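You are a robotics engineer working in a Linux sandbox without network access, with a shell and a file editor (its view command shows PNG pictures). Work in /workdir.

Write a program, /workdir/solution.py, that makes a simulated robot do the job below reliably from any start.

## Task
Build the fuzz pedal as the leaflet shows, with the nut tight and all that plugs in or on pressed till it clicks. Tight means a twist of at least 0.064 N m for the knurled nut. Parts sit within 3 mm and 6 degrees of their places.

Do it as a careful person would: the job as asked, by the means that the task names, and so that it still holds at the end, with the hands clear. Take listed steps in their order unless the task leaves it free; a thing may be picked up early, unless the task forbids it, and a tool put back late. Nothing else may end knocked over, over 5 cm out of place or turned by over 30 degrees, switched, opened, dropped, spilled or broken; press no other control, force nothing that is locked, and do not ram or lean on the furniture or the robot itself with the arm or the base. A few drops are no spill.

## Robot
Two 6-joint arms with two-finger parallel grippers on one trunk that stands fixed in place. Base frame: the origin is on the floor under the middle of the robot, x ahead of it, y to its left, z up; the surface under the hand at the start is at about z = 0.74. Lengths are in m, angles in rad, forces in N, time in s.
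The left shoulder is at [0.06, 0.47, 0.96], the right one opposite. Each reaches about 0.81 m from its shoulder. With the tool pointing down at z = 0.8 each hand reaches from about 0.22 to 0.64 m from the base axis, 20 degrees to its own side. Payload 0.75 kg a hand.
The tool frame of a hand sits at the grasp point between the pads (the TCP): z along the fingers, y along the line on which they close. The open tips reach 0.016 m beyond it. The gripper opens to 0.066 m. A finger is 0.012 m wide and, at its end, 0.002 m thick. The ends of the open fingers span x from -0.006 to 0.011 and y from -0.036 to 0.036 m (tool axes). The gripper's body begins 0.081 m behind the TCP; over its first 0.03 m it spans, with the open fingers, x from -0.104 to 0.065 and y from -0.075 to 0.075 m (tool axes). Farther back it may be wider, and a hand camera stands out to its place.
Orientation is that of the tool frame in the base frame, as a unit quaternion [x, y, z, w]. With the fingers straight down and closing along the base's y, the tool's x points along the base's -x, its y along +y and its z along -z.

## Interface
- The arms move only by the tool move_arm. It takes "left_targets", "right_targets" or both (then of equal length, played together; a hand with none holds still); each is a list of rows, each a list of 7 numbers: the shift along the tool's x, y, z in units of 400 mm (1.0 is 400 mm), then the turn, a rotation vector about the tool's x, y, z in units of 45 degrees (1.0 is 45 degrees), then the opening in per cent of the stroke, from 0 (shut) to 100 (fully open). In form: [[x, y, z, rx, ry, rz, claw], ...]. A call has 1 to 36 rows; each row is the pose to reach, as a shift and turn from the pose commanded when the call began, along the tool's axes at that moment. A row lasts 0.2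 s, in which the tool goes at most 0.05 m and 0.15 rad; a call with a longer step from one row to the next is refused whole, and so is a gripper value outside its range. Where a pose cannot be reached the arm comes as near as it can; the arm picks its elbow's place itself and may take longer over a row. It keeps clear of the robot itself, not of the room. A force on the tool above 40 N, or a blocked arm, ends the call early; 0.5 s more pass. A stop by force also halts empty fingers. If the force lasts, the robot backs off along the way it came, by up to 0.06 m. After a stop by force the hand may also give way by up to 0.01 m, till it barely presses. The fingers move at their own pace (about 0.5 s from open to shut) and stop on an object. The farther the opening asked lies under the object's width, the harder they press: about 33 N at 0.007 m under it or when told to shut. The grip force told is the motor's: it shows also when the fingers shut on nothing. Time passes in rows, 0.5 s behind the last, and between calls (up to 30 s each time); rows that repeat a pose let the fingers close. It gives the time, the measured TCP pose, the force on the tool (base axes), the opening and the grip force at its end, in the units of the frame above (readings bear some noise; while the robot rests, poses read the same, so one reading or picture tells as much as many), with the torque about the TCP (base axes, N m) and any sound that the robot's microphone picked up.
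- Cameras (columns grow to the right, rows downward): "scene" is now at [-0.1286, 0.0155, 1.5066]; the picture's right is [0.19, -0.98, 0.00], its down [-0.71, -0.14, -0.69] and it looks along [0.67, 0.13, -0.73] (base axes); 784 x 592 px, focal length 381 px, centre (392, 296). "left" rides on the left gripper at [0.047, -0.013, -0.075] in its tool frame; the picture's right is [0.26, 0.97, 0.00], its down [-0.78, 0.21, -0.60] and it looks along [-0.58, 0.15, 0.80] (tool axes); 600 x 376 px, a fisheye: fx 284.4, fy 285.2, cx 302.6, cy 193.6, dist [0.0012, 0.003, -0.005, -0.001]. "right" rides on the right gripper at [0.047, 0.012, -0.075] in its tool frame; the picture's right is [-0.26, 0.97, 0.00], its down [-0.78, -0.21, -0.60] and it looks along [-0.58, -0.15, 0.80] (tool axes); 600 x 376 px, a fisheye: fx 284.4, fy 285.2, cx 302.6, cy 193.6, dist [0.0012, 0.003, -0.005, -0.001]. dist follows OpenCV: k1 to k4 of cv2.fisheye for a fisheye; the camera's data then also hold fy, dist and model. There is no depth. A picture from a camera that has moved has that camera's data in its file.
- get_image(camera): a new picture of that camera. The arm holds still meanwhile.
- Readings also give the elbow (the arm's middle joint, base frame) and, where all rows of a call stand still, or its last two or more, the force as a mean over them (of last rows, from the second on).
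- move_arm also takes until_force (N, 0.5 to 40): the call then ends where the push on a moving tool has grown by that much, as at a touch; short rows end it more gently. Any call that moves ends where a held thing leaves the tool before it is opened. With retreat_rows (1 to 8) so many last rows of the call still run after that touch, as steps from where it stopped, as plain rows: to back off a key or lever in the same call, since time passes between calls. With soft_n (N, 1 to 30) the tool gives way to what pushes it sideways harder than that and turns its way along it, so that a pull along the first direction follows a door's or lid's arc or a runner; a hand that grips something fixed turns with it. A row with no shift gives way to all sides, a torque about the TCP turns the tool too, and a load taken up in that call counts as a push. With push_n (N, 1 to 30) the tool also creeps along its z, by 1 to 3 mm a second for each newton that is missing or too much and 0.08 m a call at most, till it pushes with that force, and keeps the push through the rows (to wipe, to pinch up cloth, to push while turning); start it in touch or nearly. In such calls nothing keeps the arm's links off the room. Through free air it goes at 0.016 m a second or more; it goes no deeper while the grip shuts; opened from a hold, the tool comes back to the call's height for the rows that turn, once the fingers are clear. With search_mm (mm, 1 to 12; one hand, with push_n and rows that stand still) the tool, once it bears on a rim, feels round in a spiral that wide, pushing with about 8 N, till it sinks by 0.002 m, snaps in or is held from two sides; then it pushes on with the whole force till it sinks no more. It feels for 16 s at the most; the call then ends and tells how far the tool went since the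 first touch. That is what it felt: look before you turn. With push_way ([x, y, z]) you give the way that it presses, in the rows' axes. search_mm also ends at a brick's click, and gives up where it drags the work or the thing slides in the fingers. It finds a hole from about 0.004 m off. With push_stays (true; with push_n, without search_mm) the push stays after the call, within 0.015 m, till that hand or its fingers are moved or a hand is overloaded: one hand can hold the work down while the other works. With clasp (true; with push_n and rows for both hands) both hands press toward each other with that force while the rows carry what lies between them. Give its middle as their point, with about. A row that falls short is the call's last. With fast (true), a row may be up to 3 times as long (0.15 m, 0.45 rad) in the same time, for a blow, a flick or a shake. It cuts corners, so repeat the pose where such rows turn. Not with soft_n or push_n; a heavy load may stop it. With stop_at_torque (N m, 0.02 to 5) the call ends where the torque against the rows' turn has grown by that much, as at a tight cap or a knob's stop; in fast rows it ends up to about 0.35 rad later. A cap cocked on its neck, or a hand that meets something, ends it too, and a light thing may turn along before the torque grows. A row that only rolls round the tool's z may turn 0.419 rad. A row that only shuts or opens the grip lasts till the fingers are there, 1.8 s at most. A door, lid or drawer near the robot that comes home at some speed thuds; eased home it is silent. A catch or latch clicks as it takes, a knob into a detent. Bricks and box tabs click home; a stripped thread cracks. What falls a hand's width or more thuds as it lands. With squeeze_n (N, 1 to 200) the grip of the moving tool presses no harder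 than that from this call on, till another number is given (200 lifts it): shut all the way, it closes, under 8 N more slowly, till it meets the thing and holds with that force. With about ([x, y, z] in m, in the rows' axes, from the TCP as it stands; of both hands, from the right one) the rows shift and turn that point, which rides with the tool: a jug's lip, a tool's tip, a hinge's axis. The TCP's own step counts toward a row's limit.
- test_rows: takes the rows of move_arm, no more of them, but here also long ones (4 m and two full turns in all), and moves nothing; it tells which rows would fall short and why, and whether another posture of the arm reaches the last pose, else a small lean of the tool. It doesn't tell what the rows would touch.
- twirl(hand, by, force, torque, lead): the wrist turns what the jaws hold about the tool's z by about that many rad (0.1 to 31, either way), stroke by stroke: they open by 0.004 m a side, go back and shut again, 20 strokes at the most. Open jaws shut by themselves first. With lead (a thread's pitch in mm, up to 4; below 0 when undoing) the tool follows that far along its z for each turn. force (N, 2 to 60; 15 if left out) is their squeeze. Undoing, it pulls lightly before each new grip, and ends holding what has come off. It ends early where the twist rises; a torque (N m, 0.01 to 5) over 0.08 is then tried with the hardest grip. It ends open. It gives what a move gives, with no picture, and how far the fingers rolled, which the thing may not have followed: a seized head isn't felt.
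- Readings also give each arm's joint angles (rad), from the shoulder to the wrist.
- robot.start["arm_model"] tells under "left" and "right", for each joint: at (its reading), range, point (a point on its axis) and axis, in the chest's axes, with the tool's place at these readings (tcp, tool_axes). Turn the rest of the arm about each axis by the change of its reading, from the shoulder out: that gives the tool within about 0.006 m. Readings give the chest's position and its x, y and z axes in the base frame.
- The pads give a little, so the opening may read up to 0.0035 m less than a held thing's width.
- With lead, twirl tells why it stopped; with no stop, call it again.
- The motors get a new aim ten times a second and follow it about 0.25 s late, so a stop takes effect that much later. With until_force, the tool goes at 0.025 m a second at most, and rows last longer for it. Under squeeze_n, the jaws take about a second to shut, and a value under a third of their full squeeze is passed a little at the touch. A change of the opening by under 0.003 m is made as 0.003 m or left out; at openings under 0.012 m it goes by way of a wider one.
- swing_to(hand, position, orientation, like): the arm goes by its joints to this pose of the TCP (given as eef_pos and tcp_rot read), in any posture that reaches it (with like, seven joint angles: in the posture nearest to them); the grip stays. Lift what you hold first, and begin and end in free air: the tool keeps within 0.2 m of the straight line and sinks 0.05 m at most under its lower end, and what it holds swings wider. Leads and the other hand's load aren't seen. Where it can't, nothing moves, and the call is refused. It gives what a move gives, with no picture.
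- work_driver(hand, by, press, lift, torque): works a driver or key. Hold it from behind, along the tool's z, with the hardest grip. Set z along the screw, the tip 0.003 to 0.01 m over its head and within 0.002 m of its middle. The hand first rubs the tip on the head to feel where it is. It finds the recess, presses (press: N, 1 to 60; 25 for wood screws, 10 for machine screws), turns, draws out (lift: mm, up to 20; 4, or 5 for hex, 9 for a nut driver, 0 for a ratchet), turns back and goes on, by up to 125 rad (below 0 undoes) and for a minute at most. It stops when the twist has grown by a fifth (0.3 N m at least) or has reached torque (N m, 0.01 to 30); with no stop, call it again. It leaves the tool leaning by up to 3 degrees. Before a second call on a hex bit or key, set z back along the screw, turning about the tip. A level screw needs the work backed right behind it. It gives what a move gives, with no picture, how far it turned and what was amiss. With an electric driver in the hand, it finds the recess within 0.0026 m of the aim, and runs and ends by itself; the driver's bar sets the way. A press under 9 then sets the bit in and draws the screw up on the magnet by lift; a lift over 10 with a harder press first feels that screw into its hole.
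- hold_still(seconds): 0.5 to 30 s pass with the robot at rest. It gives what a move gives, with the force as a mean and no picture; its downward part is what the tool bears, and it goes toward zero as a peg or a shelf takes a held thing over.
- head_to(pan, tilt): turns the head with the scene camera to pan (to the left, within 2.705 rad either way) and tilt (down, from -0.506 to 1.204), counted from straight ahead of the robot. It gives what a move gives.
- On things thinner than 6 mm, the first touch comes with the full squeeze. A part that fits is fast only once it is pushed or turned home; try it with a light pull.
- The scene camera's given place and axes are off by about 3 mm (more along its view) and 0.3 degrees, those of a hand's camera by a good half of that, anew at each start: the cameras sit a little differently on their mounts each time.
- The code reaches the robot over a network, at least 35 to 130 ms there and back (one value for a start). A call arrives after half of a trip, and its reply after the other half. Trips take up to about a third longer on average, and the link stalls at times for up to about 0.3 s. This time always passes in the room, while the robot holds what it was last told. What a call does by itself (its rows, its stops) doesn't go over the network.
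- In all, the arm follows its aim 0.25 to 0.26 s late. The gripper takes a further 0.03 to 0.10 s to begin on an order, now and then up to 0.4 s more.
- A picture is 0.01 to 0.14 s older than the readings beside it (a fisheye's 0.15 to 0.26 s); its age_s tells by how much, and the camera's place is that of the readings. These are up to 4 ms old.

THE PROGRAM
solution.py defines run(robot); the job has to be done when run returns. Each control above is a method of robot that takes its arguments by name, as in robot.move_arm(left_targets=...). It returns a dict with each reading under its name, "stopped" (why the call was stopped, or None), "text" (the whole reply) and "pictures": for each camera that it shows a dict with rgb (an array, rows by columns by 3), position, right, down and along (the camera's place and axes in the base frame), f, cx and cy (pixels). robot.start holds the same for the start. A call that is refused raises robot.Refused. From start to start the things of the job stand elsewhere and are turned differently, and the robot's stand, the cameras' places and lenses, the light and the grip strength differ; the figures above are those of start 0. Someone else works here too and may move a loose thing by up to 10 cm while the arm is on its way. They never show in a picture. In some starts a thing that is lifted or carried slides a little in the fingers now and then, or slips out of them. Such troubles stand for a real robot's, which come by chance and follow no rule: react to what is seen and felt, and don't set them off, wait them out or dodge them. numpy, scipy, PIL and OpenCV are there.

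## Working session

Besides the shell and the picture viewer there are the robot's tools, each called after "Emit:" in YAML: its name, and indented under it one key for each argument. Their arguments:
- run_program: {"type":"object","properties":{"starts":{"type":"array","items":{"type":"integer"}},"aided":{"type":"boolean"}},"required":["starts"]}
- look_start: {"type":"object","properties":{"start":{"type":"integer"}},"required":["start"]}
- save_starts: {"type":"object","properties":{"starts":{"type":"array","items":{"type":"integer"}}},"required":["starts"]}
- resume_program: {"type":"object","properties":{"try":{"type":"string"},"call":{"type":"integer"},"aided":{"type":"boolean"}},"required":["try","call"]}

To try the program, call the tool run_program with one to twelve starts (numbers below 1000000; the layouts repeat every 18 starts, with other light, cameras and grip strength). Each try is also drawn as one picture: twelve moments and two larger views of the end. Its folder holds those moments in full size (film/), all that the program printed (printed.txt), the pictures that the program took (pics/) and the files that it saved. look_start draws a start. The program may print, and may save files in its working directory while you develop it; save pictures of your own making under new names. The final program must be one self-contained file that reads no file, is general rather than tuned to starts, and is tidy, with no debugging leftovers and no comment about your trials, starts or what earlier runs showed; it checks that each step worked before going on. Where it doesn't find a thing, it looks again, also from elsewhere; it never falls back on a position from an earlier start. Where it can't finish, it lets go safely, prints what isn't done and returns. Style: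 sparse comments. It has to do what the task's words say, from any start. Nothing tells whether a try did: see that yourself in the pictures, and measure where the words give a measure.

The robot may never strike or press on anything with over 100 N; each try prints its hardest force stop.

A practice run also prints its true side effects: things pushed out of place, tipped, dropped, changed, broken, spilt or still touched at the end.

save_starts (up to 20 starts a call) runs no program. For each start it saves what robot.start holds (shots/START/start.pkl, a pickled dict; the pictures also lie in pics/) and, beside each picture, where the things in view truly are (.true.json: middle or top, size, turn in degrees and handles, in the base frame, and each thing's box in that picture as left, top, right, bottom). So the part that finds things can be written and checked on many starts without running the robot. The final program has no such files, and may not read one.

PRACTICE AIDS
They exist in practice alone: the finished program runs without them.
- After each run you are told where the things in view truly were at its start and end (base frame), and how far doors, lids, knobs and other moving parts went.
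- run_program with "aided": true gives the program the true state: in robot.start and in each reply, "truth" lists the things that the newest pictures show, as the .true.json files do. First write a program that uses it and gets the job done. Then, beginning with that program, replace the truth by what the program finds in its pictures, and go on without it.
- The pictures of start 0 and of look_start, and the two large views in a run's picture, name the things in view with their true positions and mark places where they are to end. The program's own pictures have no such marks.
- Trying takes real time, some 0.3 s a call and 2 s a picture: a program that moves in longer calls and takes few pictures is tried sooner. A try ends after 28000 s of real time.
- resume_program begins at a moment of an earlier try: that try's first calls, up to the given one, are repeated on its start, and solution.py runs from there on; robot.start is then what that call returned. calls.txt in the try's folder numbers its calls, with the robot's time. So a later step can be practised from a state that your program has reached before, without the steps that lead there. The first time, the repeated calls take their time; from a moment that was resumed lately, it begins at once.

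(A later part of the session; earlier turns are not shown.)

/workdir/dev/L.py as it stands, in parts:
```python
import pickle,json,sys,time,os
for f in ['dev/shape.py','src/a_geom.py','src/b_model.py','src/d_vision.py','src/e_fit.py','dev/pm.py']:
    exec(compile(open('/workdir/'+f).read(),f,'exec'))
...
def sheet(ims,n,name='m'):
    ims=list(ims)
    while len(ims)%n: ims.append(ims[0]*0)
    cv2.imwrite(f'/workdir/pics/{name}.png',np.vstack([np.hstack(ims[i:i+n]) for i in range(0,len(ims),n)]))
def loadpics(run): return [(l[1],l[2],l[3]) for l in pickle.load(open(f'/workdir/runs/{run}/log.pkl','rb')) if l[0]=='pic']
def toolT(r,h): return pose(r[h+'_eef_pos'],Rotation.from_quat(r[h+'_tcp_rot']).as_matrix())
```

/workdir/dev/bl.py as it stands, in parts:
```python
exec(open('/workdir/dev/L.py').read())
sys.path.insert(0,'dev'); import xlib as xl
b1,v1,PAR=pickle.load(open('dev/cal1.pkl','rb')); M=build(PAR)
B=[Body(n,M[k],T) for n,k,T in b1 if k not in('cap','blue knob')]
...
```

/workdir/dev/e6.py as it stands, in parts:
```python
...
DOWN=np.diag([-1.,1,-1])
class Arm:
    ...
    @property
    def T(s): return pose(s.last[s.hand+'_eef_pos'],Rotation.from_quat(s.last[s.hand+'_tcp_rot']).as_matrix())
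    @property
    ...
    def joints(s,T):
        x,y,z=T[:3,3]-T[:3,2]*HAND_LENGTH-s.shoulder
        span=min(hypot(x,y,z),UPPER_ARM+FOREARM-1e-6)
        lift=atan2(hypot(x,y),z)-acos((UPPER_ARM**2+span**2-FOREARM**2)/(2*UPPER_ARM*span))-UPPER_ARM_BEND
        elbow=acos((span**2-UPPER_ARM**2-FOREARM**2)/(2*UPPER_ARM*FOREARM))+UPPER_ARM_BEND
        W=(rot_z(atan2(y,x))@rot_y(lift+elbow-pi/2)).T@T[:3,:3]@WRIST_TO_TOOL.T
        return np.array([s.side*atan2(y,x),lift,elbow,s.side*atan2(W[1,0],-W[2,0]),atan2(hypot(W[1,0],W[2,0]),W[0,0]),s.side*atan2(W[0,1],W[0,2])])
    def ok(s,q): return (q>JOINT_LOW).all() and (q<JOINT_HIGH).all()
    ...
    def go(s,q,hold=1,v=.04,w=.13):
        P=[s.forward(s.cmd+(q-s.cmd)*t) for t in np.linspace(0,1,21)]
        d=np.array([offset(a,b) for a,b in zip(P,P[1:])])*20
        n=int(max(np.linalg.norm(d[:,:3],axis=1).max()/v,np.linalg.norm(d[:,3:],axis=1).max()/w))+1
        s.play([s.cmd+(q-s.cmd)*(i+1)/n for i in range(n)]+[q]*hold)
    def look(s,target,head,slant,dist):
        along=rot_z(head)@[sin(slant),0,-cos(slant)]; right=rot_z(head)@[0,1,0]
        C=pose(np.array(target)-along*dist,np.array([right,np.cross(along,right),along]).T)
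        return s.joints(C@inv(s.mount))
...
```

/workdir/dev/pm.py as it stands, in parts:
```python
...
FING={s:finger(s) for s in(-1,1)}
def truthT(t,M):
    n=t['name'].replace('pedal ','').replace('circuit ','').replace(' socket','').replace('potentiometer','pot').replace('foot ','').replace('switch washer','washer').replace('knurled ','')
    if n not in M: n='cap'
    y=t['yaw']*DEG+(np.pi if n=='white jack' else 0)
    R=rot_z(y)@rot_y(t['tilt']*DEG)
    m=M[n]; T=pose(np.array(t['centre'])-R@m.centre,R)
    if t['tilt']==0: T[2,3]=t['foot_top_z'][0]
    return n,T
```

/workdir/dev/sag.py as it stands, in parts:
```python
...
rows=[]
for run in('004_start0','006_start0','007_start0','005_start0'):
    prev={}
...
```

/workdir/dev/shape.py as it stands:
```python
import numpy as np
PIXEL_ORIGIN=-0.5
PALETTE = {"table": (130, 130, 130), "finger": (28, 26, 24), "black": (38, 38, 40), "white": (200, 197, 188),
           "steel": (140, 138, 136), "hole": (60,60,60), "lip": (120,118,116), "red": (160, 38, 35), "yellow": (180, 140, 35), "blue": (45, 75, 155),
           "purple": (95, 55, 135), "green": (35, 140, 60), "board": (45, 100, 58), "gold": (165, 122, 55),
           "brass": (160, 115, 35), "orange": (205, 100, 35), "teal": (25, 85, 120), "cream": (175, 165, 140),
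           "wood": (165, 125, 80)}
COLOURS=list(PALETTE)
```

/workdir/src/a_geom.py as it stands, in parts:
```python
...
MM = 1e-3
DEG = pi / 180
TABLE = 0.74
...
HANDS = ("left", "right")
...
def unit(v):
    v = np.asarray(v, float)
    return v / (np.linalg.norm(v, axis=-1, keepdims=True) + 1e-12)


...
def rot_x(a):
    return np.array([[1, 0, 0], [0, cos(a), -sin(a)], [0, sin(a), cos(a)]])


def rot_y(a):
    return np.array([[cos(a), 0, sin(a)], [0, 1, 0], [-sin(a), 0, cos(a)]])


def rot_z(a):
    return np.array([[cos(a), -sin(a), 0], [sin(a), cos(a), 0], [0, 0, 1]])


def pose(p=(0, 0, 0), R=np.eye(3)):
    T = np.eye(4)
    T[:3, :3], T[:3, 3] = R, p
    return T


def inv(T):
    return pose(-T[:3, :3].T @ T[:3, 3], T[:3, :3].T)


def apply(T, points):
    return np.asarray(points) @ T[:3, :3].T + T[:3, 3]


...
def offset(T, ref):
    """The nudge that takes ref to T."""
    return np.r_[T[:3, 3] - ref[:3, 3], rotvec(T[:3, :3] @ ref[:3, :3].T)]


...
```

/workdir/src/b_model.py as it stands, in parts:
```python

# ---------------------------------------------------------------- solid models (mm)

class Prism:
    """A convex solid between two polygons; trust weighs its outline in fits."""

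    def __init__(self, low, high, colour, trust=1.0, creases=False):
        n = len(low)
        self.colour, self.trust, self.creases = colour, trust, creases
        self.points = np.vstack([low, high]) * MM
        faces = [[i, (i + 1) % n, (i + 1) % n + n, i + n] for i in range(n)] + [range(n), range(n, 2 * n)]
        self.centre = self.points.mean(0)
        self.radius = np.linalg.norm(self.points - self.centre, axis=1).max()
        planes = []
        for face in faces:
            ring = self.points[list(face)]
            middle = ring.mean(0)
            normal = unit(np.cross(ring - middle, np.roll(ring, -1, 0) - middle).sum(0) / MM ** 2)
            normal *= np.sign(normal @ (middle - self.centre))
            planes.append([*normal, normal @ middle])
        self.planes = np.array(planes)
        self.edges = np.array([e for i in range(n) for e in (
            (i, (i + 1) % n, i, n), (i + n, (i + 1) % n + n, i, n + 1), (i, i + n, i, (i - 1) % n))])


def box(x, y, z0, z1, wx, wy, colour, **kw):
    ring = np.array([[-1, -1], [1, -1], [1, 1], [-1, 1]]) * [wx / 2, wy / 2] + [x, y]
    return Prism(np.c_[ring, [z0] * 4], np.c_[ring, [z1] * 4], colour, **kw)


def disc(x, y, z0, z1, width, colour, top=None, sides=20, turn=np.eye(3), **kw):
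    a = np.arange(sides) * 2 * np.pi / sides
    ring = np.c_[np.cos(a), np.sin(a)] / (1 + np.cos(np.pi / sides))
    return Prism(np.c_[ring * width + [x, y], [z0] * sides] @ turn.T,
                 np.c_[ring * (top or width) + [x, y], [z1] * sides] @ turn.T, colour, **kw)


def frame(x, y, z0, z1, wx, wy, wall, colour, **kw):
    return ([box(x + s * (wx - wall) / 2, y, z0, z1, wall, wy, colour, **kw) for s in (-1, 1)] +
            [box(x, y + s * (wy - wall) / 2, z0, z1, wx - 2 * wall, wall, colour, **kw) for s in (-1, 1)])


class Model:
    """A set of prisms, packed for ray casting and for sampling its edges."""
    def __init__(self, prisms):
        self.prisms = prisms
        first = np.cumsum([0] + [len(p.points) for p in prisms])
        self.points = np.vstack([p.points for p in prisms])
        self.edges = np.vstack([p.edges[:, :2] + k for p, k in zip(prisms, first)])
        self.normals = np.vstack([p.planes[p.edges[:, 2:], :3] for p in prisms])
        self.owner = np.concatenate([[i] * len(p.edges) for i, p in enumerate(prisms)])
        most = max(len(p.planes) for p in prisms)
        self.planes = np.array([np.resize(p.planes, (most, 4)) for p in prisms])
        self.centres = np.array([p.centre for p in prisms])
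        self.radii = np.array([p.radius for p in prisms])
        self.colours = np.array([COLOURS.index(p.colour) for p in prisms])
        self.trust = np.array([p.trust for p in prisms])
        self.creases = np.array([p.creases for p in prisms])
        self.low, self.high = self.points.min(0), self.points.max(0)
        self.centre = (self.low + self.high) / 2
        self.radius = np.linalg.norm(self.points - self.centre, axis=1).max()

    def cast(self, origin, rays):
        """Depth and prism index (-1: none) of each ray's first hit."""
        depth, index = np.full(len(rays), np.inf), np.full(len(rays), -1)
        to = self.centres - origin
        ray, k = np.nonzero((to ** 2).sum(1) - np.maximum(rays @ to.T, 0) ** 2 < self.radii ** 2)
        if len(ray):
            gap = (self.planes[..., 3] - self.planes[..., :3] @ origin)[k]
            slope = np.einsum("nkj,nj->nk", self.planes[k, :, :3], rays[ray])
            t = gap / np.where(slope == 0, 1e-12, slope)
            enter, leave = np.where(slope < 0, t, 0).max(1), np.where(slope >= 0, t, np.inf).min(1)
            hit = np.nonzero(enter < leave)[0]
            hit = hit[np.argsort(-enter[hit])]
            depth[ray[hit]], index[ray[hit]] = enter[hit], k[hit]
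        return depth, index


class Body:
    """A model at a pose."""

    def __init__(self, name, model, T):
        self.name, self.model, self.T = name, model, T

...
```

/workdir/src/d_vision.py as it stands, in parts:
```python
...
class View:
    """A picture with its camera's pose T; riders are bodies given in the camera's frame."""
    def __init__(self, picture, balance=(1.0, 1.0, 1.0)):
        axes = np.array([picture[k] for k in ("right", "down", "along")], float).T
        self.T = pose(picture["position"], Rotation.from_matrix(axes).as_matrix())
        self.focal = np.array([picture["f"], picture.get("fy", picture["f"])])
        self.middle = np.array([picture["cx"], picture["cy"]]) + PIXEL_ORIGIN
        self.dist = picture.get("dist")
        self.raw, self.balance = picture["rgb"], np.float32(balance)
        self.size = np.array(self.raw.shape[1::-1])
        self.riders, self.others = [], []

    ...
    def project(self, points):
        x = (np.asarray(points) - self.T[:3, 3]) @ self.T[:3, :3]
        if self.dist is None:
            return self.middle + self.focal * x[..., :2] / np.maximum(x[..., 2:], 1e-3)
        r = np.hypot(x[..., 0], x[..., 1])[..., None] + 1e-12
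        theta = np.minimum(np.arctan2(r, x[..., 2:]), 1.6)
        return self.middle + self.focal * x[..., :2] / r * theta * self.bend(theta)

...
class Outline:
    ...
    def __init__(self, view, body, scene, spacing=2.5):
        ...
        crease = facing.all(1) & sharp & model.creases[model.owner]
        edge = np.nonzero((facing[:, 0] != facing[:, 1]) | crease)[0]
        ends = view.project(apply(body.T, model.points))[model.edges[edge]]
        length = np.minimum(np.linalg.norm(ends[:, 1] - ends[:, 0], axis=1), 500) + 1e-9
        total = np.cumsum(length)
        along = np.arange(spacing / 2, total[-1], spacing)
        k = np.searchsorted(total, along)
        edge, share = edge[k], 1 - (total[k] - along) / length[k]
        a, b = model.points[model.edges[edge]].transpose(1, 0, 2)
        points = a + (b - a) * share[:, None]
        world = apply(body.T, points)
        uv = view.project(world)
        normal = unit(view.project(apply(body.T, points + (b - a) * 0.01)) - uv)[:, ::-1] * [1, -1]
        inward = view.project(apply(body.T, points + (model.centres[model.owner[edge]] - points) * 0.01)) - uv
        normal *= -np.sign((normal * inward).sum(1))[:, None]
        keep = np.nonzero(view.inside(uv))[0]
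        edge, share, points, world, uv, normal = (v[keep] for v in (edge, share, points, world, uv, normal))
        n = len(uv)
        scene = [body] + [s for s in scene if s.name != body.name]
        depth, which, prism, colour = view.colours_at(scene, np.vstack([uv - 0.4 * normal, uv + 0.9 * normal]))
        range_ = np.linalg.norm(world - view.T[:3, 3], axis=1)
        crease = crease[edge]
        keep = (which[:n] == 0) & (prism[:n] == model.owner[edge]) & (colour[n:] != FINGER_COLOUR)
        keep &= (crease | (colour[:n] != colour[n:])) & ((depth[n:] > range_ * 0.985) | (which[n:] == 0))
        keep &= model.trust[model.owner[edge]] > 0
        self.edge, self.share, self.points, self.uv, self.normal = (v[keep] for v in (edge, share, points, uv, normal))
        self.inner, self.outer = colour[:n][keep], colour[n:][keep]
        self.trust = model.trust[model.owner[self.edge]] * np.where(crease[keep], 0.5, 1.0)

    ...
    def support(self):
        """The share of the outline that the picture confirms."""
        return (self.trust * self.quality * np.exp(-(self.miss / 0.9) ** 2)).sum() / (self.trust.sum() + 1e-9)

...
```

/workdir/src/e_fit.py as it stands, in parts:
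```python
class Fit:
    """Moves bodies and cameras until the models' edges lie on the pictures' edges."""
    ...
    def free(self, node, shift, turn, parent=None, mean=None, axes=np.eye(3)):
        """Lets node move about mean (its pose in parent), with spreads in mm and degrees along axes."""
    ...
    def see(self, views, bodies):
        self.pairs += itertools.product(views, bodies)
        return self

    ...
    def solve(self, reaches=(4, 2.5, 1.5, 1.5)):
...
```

View /workdir/pics/m.png

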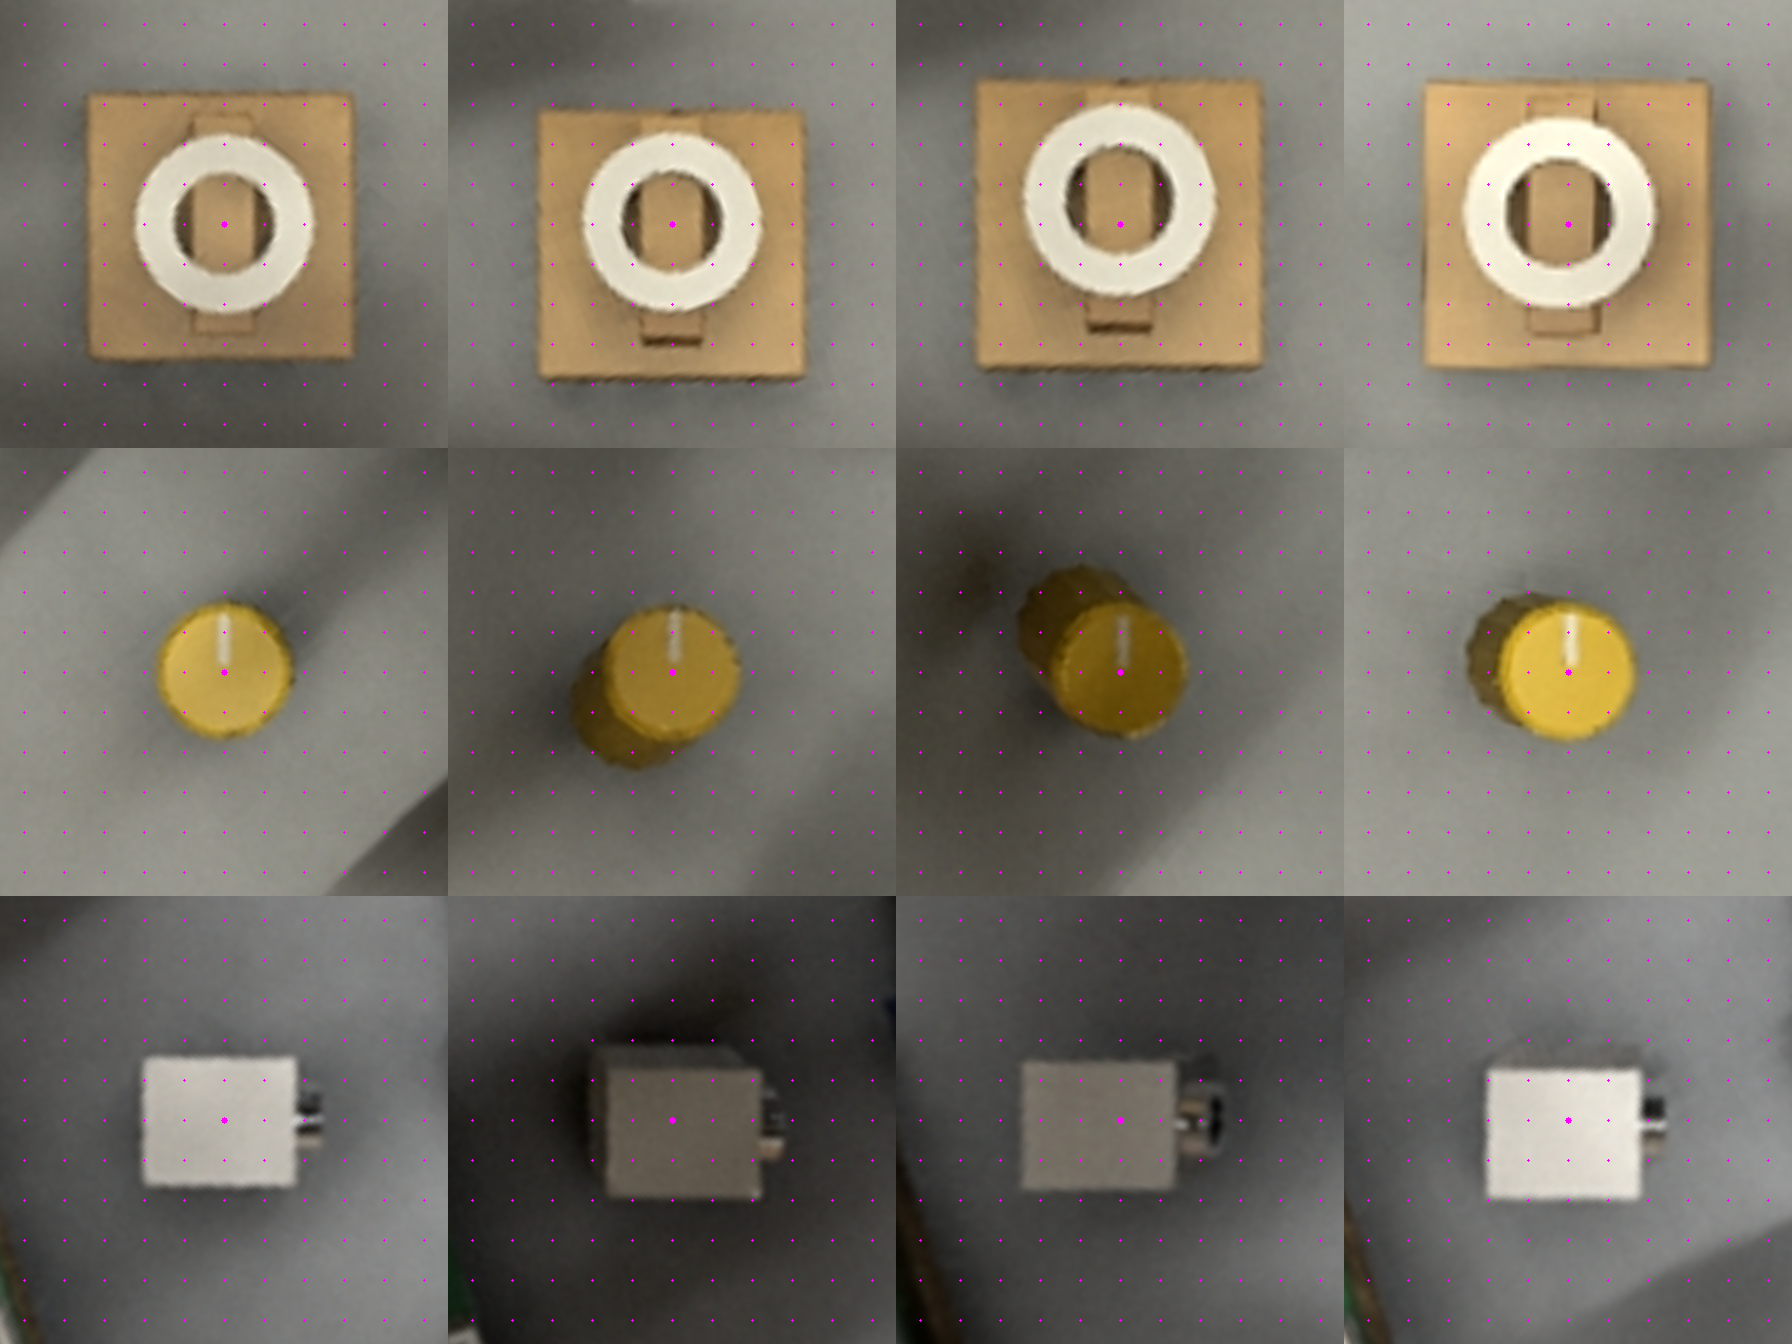

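```bash
cd /workdir; export OMP_NUM_THREADS=1; python3 - <<'E'
s=open('src/b_model.py').read()
s=s.replace('''# ---------------------------------------------------------------- solid models (mm)
''','''# ---------------------------------------------------------------- solid models (mm)

PALETTE = {
    "table": (130, 130, 130), "finger": (28, 26, 24), "black": (38, 38, 40), "white": (200, 197, 188),
    "steel": (140, 138, 136), "plate": (120, 118, 116), "hole": (60, 60, 60), "red": (160, 38, 35),
    "yellow": (180, 140, 35), "blue": (45, 75, 155), "purple": (95, 55, 135), "green": (35, 140, 60),
    "board": (45, 100, 58), "gold": (165, 122, 55), "brass": (160, 115, 35), "orange": (205, 100, 35),
    "teal": (25, 85, 120), "cream": (175, 165, 140), "wood": (165, 125, 80)}
COLOURS = list(PALETTE)

''')
s=s.replace('''    def __init__(self, low, high, colour, trust=1.0, creases=False):
        n = len(low)
        self.colour, self.trust, self.creases = colour, trust, creases''','''    def __init__(self, low, high, colour, trust=1.0, creases=False, rounding=0.0):
        n = len(low)
        self.colour, self.trust, self.creases, self.rounding = colour, trust, creases, rounding * MM''')
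s=s.replace('''            (i, (i + 1) % n, i, n), (i + n, (i + 1) % n + n, i, n + 1), (i, i + n, i, (i - 1) % n))])
''','''            (i, (i + 1) % n, i, n), (i + n, (i + 1) % n + n, i, n + 1), (i, i + n, i, (i - 1) % n))])

    def moved(self, T):
        low, high = np.split(apply(T, self.points) / MM, 2)
        return Prism(low, high, self.colour, self.trust, self.creases, self.rounding / MM)
''')
s=s.replace('''        self.creases = np.array([p.creases for p in prisms])
''','''        self.creases = np.array([p.creases for p in prisms])
        self.rounding = np.array([p.rounding for p in prisms])
''')
s=s.replace('''        return depth, index


class Body''','''        return depth, index

    def distance(self, points):
        """How far each point lies outside the model; never more than it truly does."""
        return (np.einsum("kfj,nj->nkf", self.planes[..., :3], points) - self.planes[..., 3]).max(2).min(1)


class Body''')
s=s.replace('np.pi','pi')
open('src/b_model.py','w').write(s)
s=open('src/d_vision.py').read()
s=s.replace('np.array([picture["cx"], picture["cy"]]) + PIXEL_ORIGIN','np.array([picture["cx"], picture["cy"]]) - 0.5')
s=s.replace('''        a, b = model.points[model.edges[edge]].transpose(1, 0, 2)
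        points = a + (b - a) * share[:, None]
        world = apply(body.T, points)
        uv = view.project(world)
''','''        a, b = model.points[model.edges[edge]].transpose(1, 0, 2)
        points = a + (b - a) * share[:, None]
        world = apply(body.T, points)
        uv = view.project(world)
        outward = model.normals[edge].sum(1)
        grazing = unit(np.where(crease[edge, None], outward, np.cross(b - a, points - eye)))
        grazing *= np.sign((grazing * outward).sum(1))[:, None]
        rounded = points + (model.rounding[model.owner] * sharp)[edge, None] * (grazing - outward)
''')
s=s.replace('''        edge, share, points, world, uv, normal = (v[keep] for v in (edge, share, points, world, uv, normal))''','''        edge, share, points, world, uv, normal = (v[keep] for v in (edge, share, rounded, world, uv, normal))''')
s=s.replace('''        self.edge, self.share, self.points, self.uv, self.normal = (v[keep] for v in (edge, share, points, uv, normal))
''','''        self.edge, self.share, self.points, self.normal = (v[keep] for v in (edge, share, points, normal))
        self.uv = view.project(apply(body.T, self.points))
''')
open('src/d_vision.py','w').write(s)
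E
cat > /tmp/r.py <<'E'
exec(open('/workdir/dev/L.py').read().replace("'dev/shape.py',",""))
B0,VT,P=pickle.load(open('dev/cal1.pkl','rb'))
pics=loadpics('004_start0'); V=[View(p) for c,p,r in pics]
for v,T,(c,p,r) in zip(V,VT,pics):
    m=inv(toolT(r,c))@v.T; v.T=T; v.riders=[Body(s,FING[s],inv(m)@pose([0,s*.033,0])) for s in(-1,1)]
D={n:T for n,k,T in B0}
def test(n,vs,f,vals):
    for r in vals:
        b=Body(n,Model(f(r)),D[n]); vv=[V[i] for i in vs]
        F=Fit().free(b,2,3).see(vv,[b]); 
        F.solve((3,2,1.5,1.5))
        m=np.concatenate([o.miss[(o.quality>.5)&(abs(o.miss)<1.2)] for o in F.outlines])
        print(n,r,round(F.support(),3),'mean miss %.2f rms %.2f'%(m.mean(),m.std()),offset(b.T,D[n])[:3]*1000,'z',round(b.T[2,3],4))
test('battery4',(4,5,6,7),lambda r:[box(-4.85,0,0,17,35.3,26,'teal',creases=True,rounding=r),box(17.65,0,0,17,9.7,26,'cream',creases=True,rounding=r)],(0,.4,.8,1.2))
test('white jack7',(8,9,10,11),lambda r:[box(0,0,0,15,18,15,'white',creases=True,rounding=r)],(0,.4,.8,1.2))
test('red pot9',(12,13,14,15),lambda r:[box(0,0,0,14,16,16,'red',creases=True,rounding=r),disc(0,0,14,34,6.5,'steel',trust=.3)],(0,.4,.8,1.2))
test('switch12',(20,21,22,23),lambda r:[box(0,0,0,15,17,17,'purple',creases=True,rounding=r),disc(0,0,15,41,10,'steel',trust=.1)],(0,.4,.8,1.2))
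test('yellow knob15',(44,45,46,47),lambda r:[disc(0,0,0,16,18.6,'yellow',top=16.8,creases=True,rounding=r)],(0,.4,.8,1.2))
test('cap',(48,49,50,51),lambda r:[disc(0,0,0,13,20.2,'green',creases=True,rounding=r)],(0,.4,.8,1.2))
test('transistor6',(16,17,18,19),lambda r:[box(0,0,0,5.6,10,10,'gold',creases=True,rounding=r),disc(0,0,5.6,14,8.8,'brass',rounding=r)],(0,.4,.8,1.2))
E
python3 /tmp/r.py
```

```text
battery4 0 0.665 mean miss -0.09 rms 0.37 [ 0.18  0.04 -1.36] z 0.7389
battery4 0.4 0.671 mean miss 0.04 rms 0.40 [ 0.18  0.06 -1.21] z 0.739
battery4 0.8 0.655 mean miss 0.16 rms 0.40 [ 0.15  0.08 -1.08] z 0.7391
battery4 1.2 0.626 mean miss 0.26 rms 0.42 [ 0.05  0.09 -0.92] z 0.7393
white jack7 0 0.689 mean miss 0.15 rms 0.33 [ 0.06 -0.21 -0.71] z 0.74
white jack7 0.4 0.652 mean miss 0.25 rms 0.41 [ 0.31 -0.37 -0.47] z 0.7402
white jack7 0.8 0.643 mean miss 0.28 rms 0.33 [ 0.6  -0.58 -0.2 ] z 0.7405
white jack7 1.2 0.619 mean miss 0.37 rms 0.34 [ 0.73 -0.68 -0.  ] z 0.7407
red pot9 0 0.632 mean miss -0.13 rms 0.49 [ 0.14 -0.05 -0.05] z 0.7476
red pot9 0.4 0.653 mean miss -0.01 rms 0.48 [ 0.11 -0.05 -0.01] z 0.7477
red pot9 0.8 0.633 mean miss 0.07 rms 0.51 [ 0.07 -0.09  0.2 ] z 0.7479
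red pot9 1.2 0.594 mean miss 0.14 rms 0.52 [ 0.05 -0.13  0.33] z 0.748
switch12 0 0.477 mean miss -0.05 rms 0.57 [-0.21 -0.11  0.14] z 0.7508
switch12 0.4 0.491 mean miss 0.04 rms 0.54 [-0.19 -0.1   0.28] z 0.7509
switch12 0.8 0.499 mean miss 0.14 rms 0.54 [-0.19 -0.1   0.5 ] z 0.7511
switch12 1.2 0.477 mean miss 0.23 rms 0.52 [-0.21 -0.11  0.59] z 0.7512
yellow knob15 0 0.672 mean miss -0.13 rms 0.42 [ 0.23  0.1  -0.61] z 0.7389
yellow knob15 0.4 0.679 mean miss -0.03 rms 0.44 [ 0.25  0.08 -0.81] z 0.7387
yellow knob15 0.8 0.67 mean miss 0.06 rms 0.48 [ 0.23  0.07 -0.77] z 0.7387
yellow knob15 1.2 0.647 mean miss 0.12 rms 0.52 [ 0.17  0.08 -0.68] z 0.7388
cap 0 0.497 mean miss 0.09 rms 0.59 [ 0.46 -0.29 -1.49] z 0.7377
cap 0.4 0.508 mean miss 0.03 rms 0.56 [ 0.68 -0.13 -1.53] z 0.7377
cap 0.8 0.507 mean miss 0.10 rms 0.54 [ 0.68 -0.03 -1.37] z 0.7378
cap 1.2 0.492 mean miss 0.19 rms 0.53 [ 0.71  0.03 -1.15] z 0.7381
transistor6 0 0.638 mean miss -0.13 rms 0.41 [-0.34 -0.08  0.68] z 0.7462
transistor6 0.4 0.657 mean miss -0.06 rms 0.44 [-0.35 -0.08  0.86] z 0.7464
transistor6 0.8 0.666 mean miss 0.03 rms 0.42 [-0.36 -0.09  1.02] z 0.7465
transistor6 1.2 0.665 mean miss 0.13 rms 0.36 [-0.36 -0.11  1.07] z 0.7466
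```

```bash
cd /workdir; export OMP_NUM_THREADS=1; cat > src/c_parts.py <<'E'


# ---------------------------------------------------------------- the kit (mm; +y is the pedal's knob end)

SOLID = dict(creases=True, rounding=0.4)
BOARD_Y, BOARD_Z, COVER_Z = 15.5, 10.0, 3.0
SOCKETS = {"red pot": (-13.5, 38.5, 20.85, 20.85), "yellow pot": (13.5, 38.5, 20.85, 20.85),
           "blue pot": (0, 14.5, 20.85, 20.85), "white jack": (-14.5, -9.5, 22.85, 19.85),
           "black jack": (14.5, -9.5, 22.85, 19.85), "switch": (0, -37.5, 21.85, 21.85),
           "transistor 1": (-18.5, -37.5, 14.85, 14.85), "transistor 2": (18.5, -37.5, 14.85, 14.85)}
UPRIGHT, UPSIDE_DOWN = np.eye(3), rot_x(pi)


class Part:
    """A kind of part: its model, its place on the base, and the ways it can lie on the table.

    turns counts the equivalent turns about its axis (0: round); area is that of its key colour in mm2.
    """

    def __init__(self, prisms, key, area, place=(0, 0, 0), yaw=0.0, turns=1, rests=(UPRIGHT,)):
        self.model, self.key, self.area, self.turns, self.rests = Model(prisms), key, area, turns, rests
        self.place = pose(np.array(place) * MM, rot_z(yaw))


def base_prisms():
    posts = [(s * 20, y) for s in (-1, 1) for y in (61, 30, -30)] + [(0, 6), (0, -22)]
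    return ([box(0, 0, 0, 3, 60, 146, "plate", trust=0.5)] +
            frame(0, 0, 3, 5, 55, 141, 1.2, "steel", trust=0.3) +
            frame(0, -54.8, 3, 8.5, 52.6, 30.5, 1.65, "black") +
            [disc(x, y, 3, BOARD_Z, 7.2, "brass", sides=6) for x, y in posts] +
            [disc(s * 20, 30, BOARD_Z, 20, 4, "brass", top=2.5, sides=8, trust=0.3) for s in (-1, 1)] +
            [box(25, -54.8 + s * 6.4, 3, 16, 0.8, 6, "brass", trust=0.3) for s in (-1, 1)])


def board_prisms():
    colours = {"switch": "purple", "transistor": "gold"}
    prisms = [box(0, 0, 0, 2, 52, 105, "board")]
    for name, (x, y, wx, wy) in SOCKETS.items():
        prisms += frame(x, y, 2, 5.8, wx, wy, 1.95, colours.get(name.split()[0], name.split()[0]))
    return prisms + [disc(s * 20, 14.5, 2, 2.05, 4.5, "hole", sides=10, trust=0.5) for s in (-1, 1)]


def cover_prisms():
    holes = [(-13.5, 54, 8.6), (13.5, 54, 8.6), (0, 30, 8.6), (0, -22, 13)]
    return [box(0, 0, 0, 30, 60, 146, "orange", **SOLID)] + [disc(x, y, 30, 30.05, w, "hole") for x, y, w in holes]


def make_kit():
    def socket(name, z=BOARD_Z + 2):
        return SOCKETS[name][0], SOCKETS[name][1] + BOARD_Y, z

    def ring(z0, z1, width, colour, **kw):
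        return [disc(0, 0, z0, z1, width, colour, **kw), disc(0, 0, z1, z1 + 0.05, 12.5, "hole")]

    on_side = rot_y(pi / 2)
    any_face = (UPRIGHT, UPSIDE_DOWN, rot_x(pi / 2), rot_x(-pi / 2), rot_y(-pi / 2))
    kit = {
        "base": Part(base_prisms(), "brass", 40),
        "battery": Part([box(-4.85, 0, 0, 17, 35.3, 26, "teal", **SOLID), box(17.65, 0, 0, 17, 9.7, 26, "cream", **SOLID)] +
                        [box(24, s * 6.4, 5.5, 11.5, 3, 6, "steel", trust=0) for s in (-1, 1)],
                        "teal", 900, (-1.5, -54.8, 3), rests=any_face[:4]),
        "board": Part(board_prisms(), "board", 3000, (0, BOARD_Y, BOARD_Z)),
        "switch": Part([box(0, 0, 0, 15, 17, 17, "purple", **SOLID), disc(0, 0, 15, 28.5, 11.6, "steel", trust=0.3),
                        disc(0, 0, 28.5, 34.5, 7, "steel", trust=0, sides=8), disc(0, 0, 34.5, 41, 9.4, "steel", trust=0.3)],
                       "purple", 380, socket("switch"), turns=4, rests=(rot_y(98 * DEG), UPRIGHT)),
        "cover": Part(cover_prisms(), "orange", 9000, (0, 0, COVER_Z)),
        "washer": Part(ring(0, 1.6, 22, "white"), "white", 240, socket("switch", COVER_Z + 30), turns=0),
        "nut": Part(ring(0, 8, 20.6, "black"), "black", 280, socket("switch", COVER_Z + 31.6), turns=0,
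                    rests=(UPRIGHT, on_side)),
        "cap": Part([disc(0, 0, 0, 12.5, 20.2, "green", **SOLID)], "green", 380, socket("switch", 46), turns=0,
                    rests=(UPRIGHT, on_side))}
    for name in ("transistor 1", "transistor 2"):
        kit[name] = Part([box(0, 0, 0, 5.6, 10, 10, "gold", **SOLID), disc(0, 0, 5.6, 14, 8.8, "brass", sides=16, rounding=0.6)],
                         "gold", 150, socket(name), turns=4, rests=(rot_y(93 * DEG), UPRIGHT, UPSIDE_DOWN))
    for colour, yaw in (("white", pi), ("black", 0)):
        kit[f"{colour} jack"] = Part(
            [box(0, 0, 0, 15, 18, 15, colour, **SOLID), disc(-7.5, 0, 9, 12.2, 7.6, "steel", turn=on_side, sides=10, trust=0.3)],
            colour, 320, socket(f"{colour} jack"), yaw, rests=(UPRIGHT, any_face[4]))
    for colour in ("blue", "yellow", "red"):
        kit[f"{colour} pot"] = Part(
            [box(0, 0, 0, 14, 16, 16, colour, **SOLID), disc(0, 0, 14, 20, 7.2, "steel", sides=12, trust=0.3),
             disc(0, 0, 20, 34, 6.2, "steel", sides=12, trust=0.3)],
            colour, 340, socket(f"{colour} pot"), turns=4, rests=(on_side, UPRIGHT))
        kit[f"{colour} knob"] = Part([disc(0, 0, 0, 16, 18.6, colour, top=16.8, **SOLID)],
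                                     colour, 340, socket(f"{colour} pot", 35), rests=(UPRIGHT, rot_y(93 * DEG)))
    return kit


KIT = make_kit()
STAND_HEIGHT = 13 * MM
STANDS = {"washer": Model([box(0, 0, -13, -10, 36, 36, "wood"), box(0, 0, -10, 0, 8, 28, "wood", trust=0)]),
          "board": Model([box(0, 0, -13, -10, 66, 119, "wood", trust=0.3), box(0, 0, -10, 0, 36, 111, "wood", trust=0)])}


def finger_model(s):
    def section(x0, x1, y0, y1, z):
        return np.array([[x0, s * y0, z], [x1, s * y0, z], [x1, s * y1, z], [x0, s * y1, z]])

    a = np.arange(12) * pi / 6
    knuckle = np.c_[19.5 + 10 * np.cos(a), 0 * a, -53 + 10 * np.sin(a)]
    return Model([Prism(section(-1.7, 8.2, -0.1, 1.45, 16.6), section(-23, 20.2, 5.8, 28, -43.5), "finger"),
                  Prism(knuckle + [0, s * 6, 0], knuckle + [0, s * 25, 0], "finger", trust=0),
                  box(3, s * 17, -90, -43, 46, 22, "finger", trust=0)])


FINGERS = {s: finger_model(s) for s in (-1, 1)}
FINGERTIP = np.array([3.25, 0, 16.6]) * MM


def fingers(gap):
    return [Body(f"finger {s}", model, pose([0, s * gap / 2, 0])) for s, model in FINGERS.items()]
E
cat > dev/L2.py <<'E'
import pickle,json,sys,time,os,glob
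for f in sorted(glob.glob('/workdir/src/*.py')): exec(compile(open(f).read(),f,'exec'))
np.set_printoptions(precision=2,suppress=True,linewidth=200)
def draw(view,outs=(),s=3,box_=None,gamma=.8):
    im=cv2.resize((255*(np.clip(view.raw*view.balance,0,255)[:,:,::-1]/255)**gamma).astype('u1'),None,fx=s,fy=s,interpolation=cv2.INTER_CUBIC)
    for o in outs:
        if o.view is not view: continue
        for i,uv in enumerate(o.uv):
            good=o.quality[i]*np.exp(-(o.miss[i]/.9)**2)>.4 if hasattr(o,'miss') else 1
            cv2.circle(im,tuple(((uv+.5)*s*16-8).astype(int)),12,(255,255,0) if good else (255,0,255),-1,cv2.LINE_AA,4)
    if box_ is not None:
        (cx,cy),w,h=box_; M=np.float32([[1,0,w/2-cx*s],[0,1,h/2-cy*s]]); im=cv2.warpAffine(im,M,(w,h))
    return im
def text(im,t,y=14): cv2.putText(im,t,(2,y),0,.45,(0,0,0),3); cv2.putText(im,t,(2,y),0,.45,(255,255,255)); return im
def sheet(ims,n,name='m'):
    ims=list(ims)
    while len(ims)%n: ims.append(ims[0]*0)
    cv2.imwrite(f'/workdir/pics/{name}.png',np.vstack([np.hstack(ims[i:i+n]) for i in range(0,len(ims),n)]))
def toolT(r,h): return pose(r[h+'_eef_pos'],Rotation.from_quat(r[h+'_tcp_rot']).as_matrix())
def short(n): return n.replace('pedal ','').replace('circuit ','').replace(' socket','').replace('potentiometer','pot').replace('foot ','').replace('switch washer','washer').replace('knurled ','').replace('switch topper','cap')
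def truths(things):
    out={}
    for t in things:
        n=short(t['name']); k='transistor 1' if n=='transistor' else n
        if k not in KIT: continue
        R=rot_z(t['yaw']*DEG+(pi if n=='white jack' else 0))@rot_y(t['tilt']*DEG)
        T=pose(np.array(t['centre'])-R@KIT[k].model.centre,R)
        if t['tilt']==0: T[2,3]=t['foot_top_z'][0]
        out[(n,tuple(t['centre']))]=(k,T)
    return list(out.values())
E
cat > dev/e7.py <<'E'
POSES=[(.30,.30,150,30,.25),(.31,.14,-130,28,.25),(.32,-.01,-75,38,.26),(.46,-.01,-45,42,.26),(.60,.03,-35,48,.28),(.48,.13,15,35,.23),(.62,.19,-20,42,.27),(.58,.33,-5,42,.28),(.44,.30,70,32,.25),(.42,.20,-95,30,.22)]
def run(robot):
    A={h:Arm(robot,h) for h in HANDS}; log=[]
    def pic(c):
        o=robot.get_image(camera=c); log.append((c,o['pictures'][c],{k:v for k,v in o.items() if k not in('pictures','text')}))
    park={h:a.joints(pose([.36,-.42*a.side,1.0],DOWN)) for h,a in A.items()}
    for h,a in A.items(): a.go(park[h])
    for h,a in A.items():
        s=-a.side
        for x,y,head,slant,dist in POSES:
            q=a.look([x,y*s,TABLE],head*s*DEG,slant*DEG,dist)
            if not a.ok(q): print('skip',h,x,y,q); continue
            if np.abs(q-a.cmd).max()>1: a.go(a.cmd+[0,-.12,0,0,0,0]); a.go(q+[0,-.12,0,0,0,0])
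            a.go(q); pic(h)
        for g in(55.,22.,100.):
            robot.move_arm(**{h+'_targets':[[0,0,0,0,0,0,g]]*2})
            if g<99: pic(h)
        a.go(a.cmd+[0,-.15,0,0,0,0]); a.go(park[h])
    pickle.dump(log,open('survey.pkl','wb'))
E
(cat src/a_geom.py src/b_model.py src/d_vision.py; sed '/^def run/,$d' dev/e6.py; cat dev/e7.py) > solution.py; python3 solution.py
```

```text
(no output)
```

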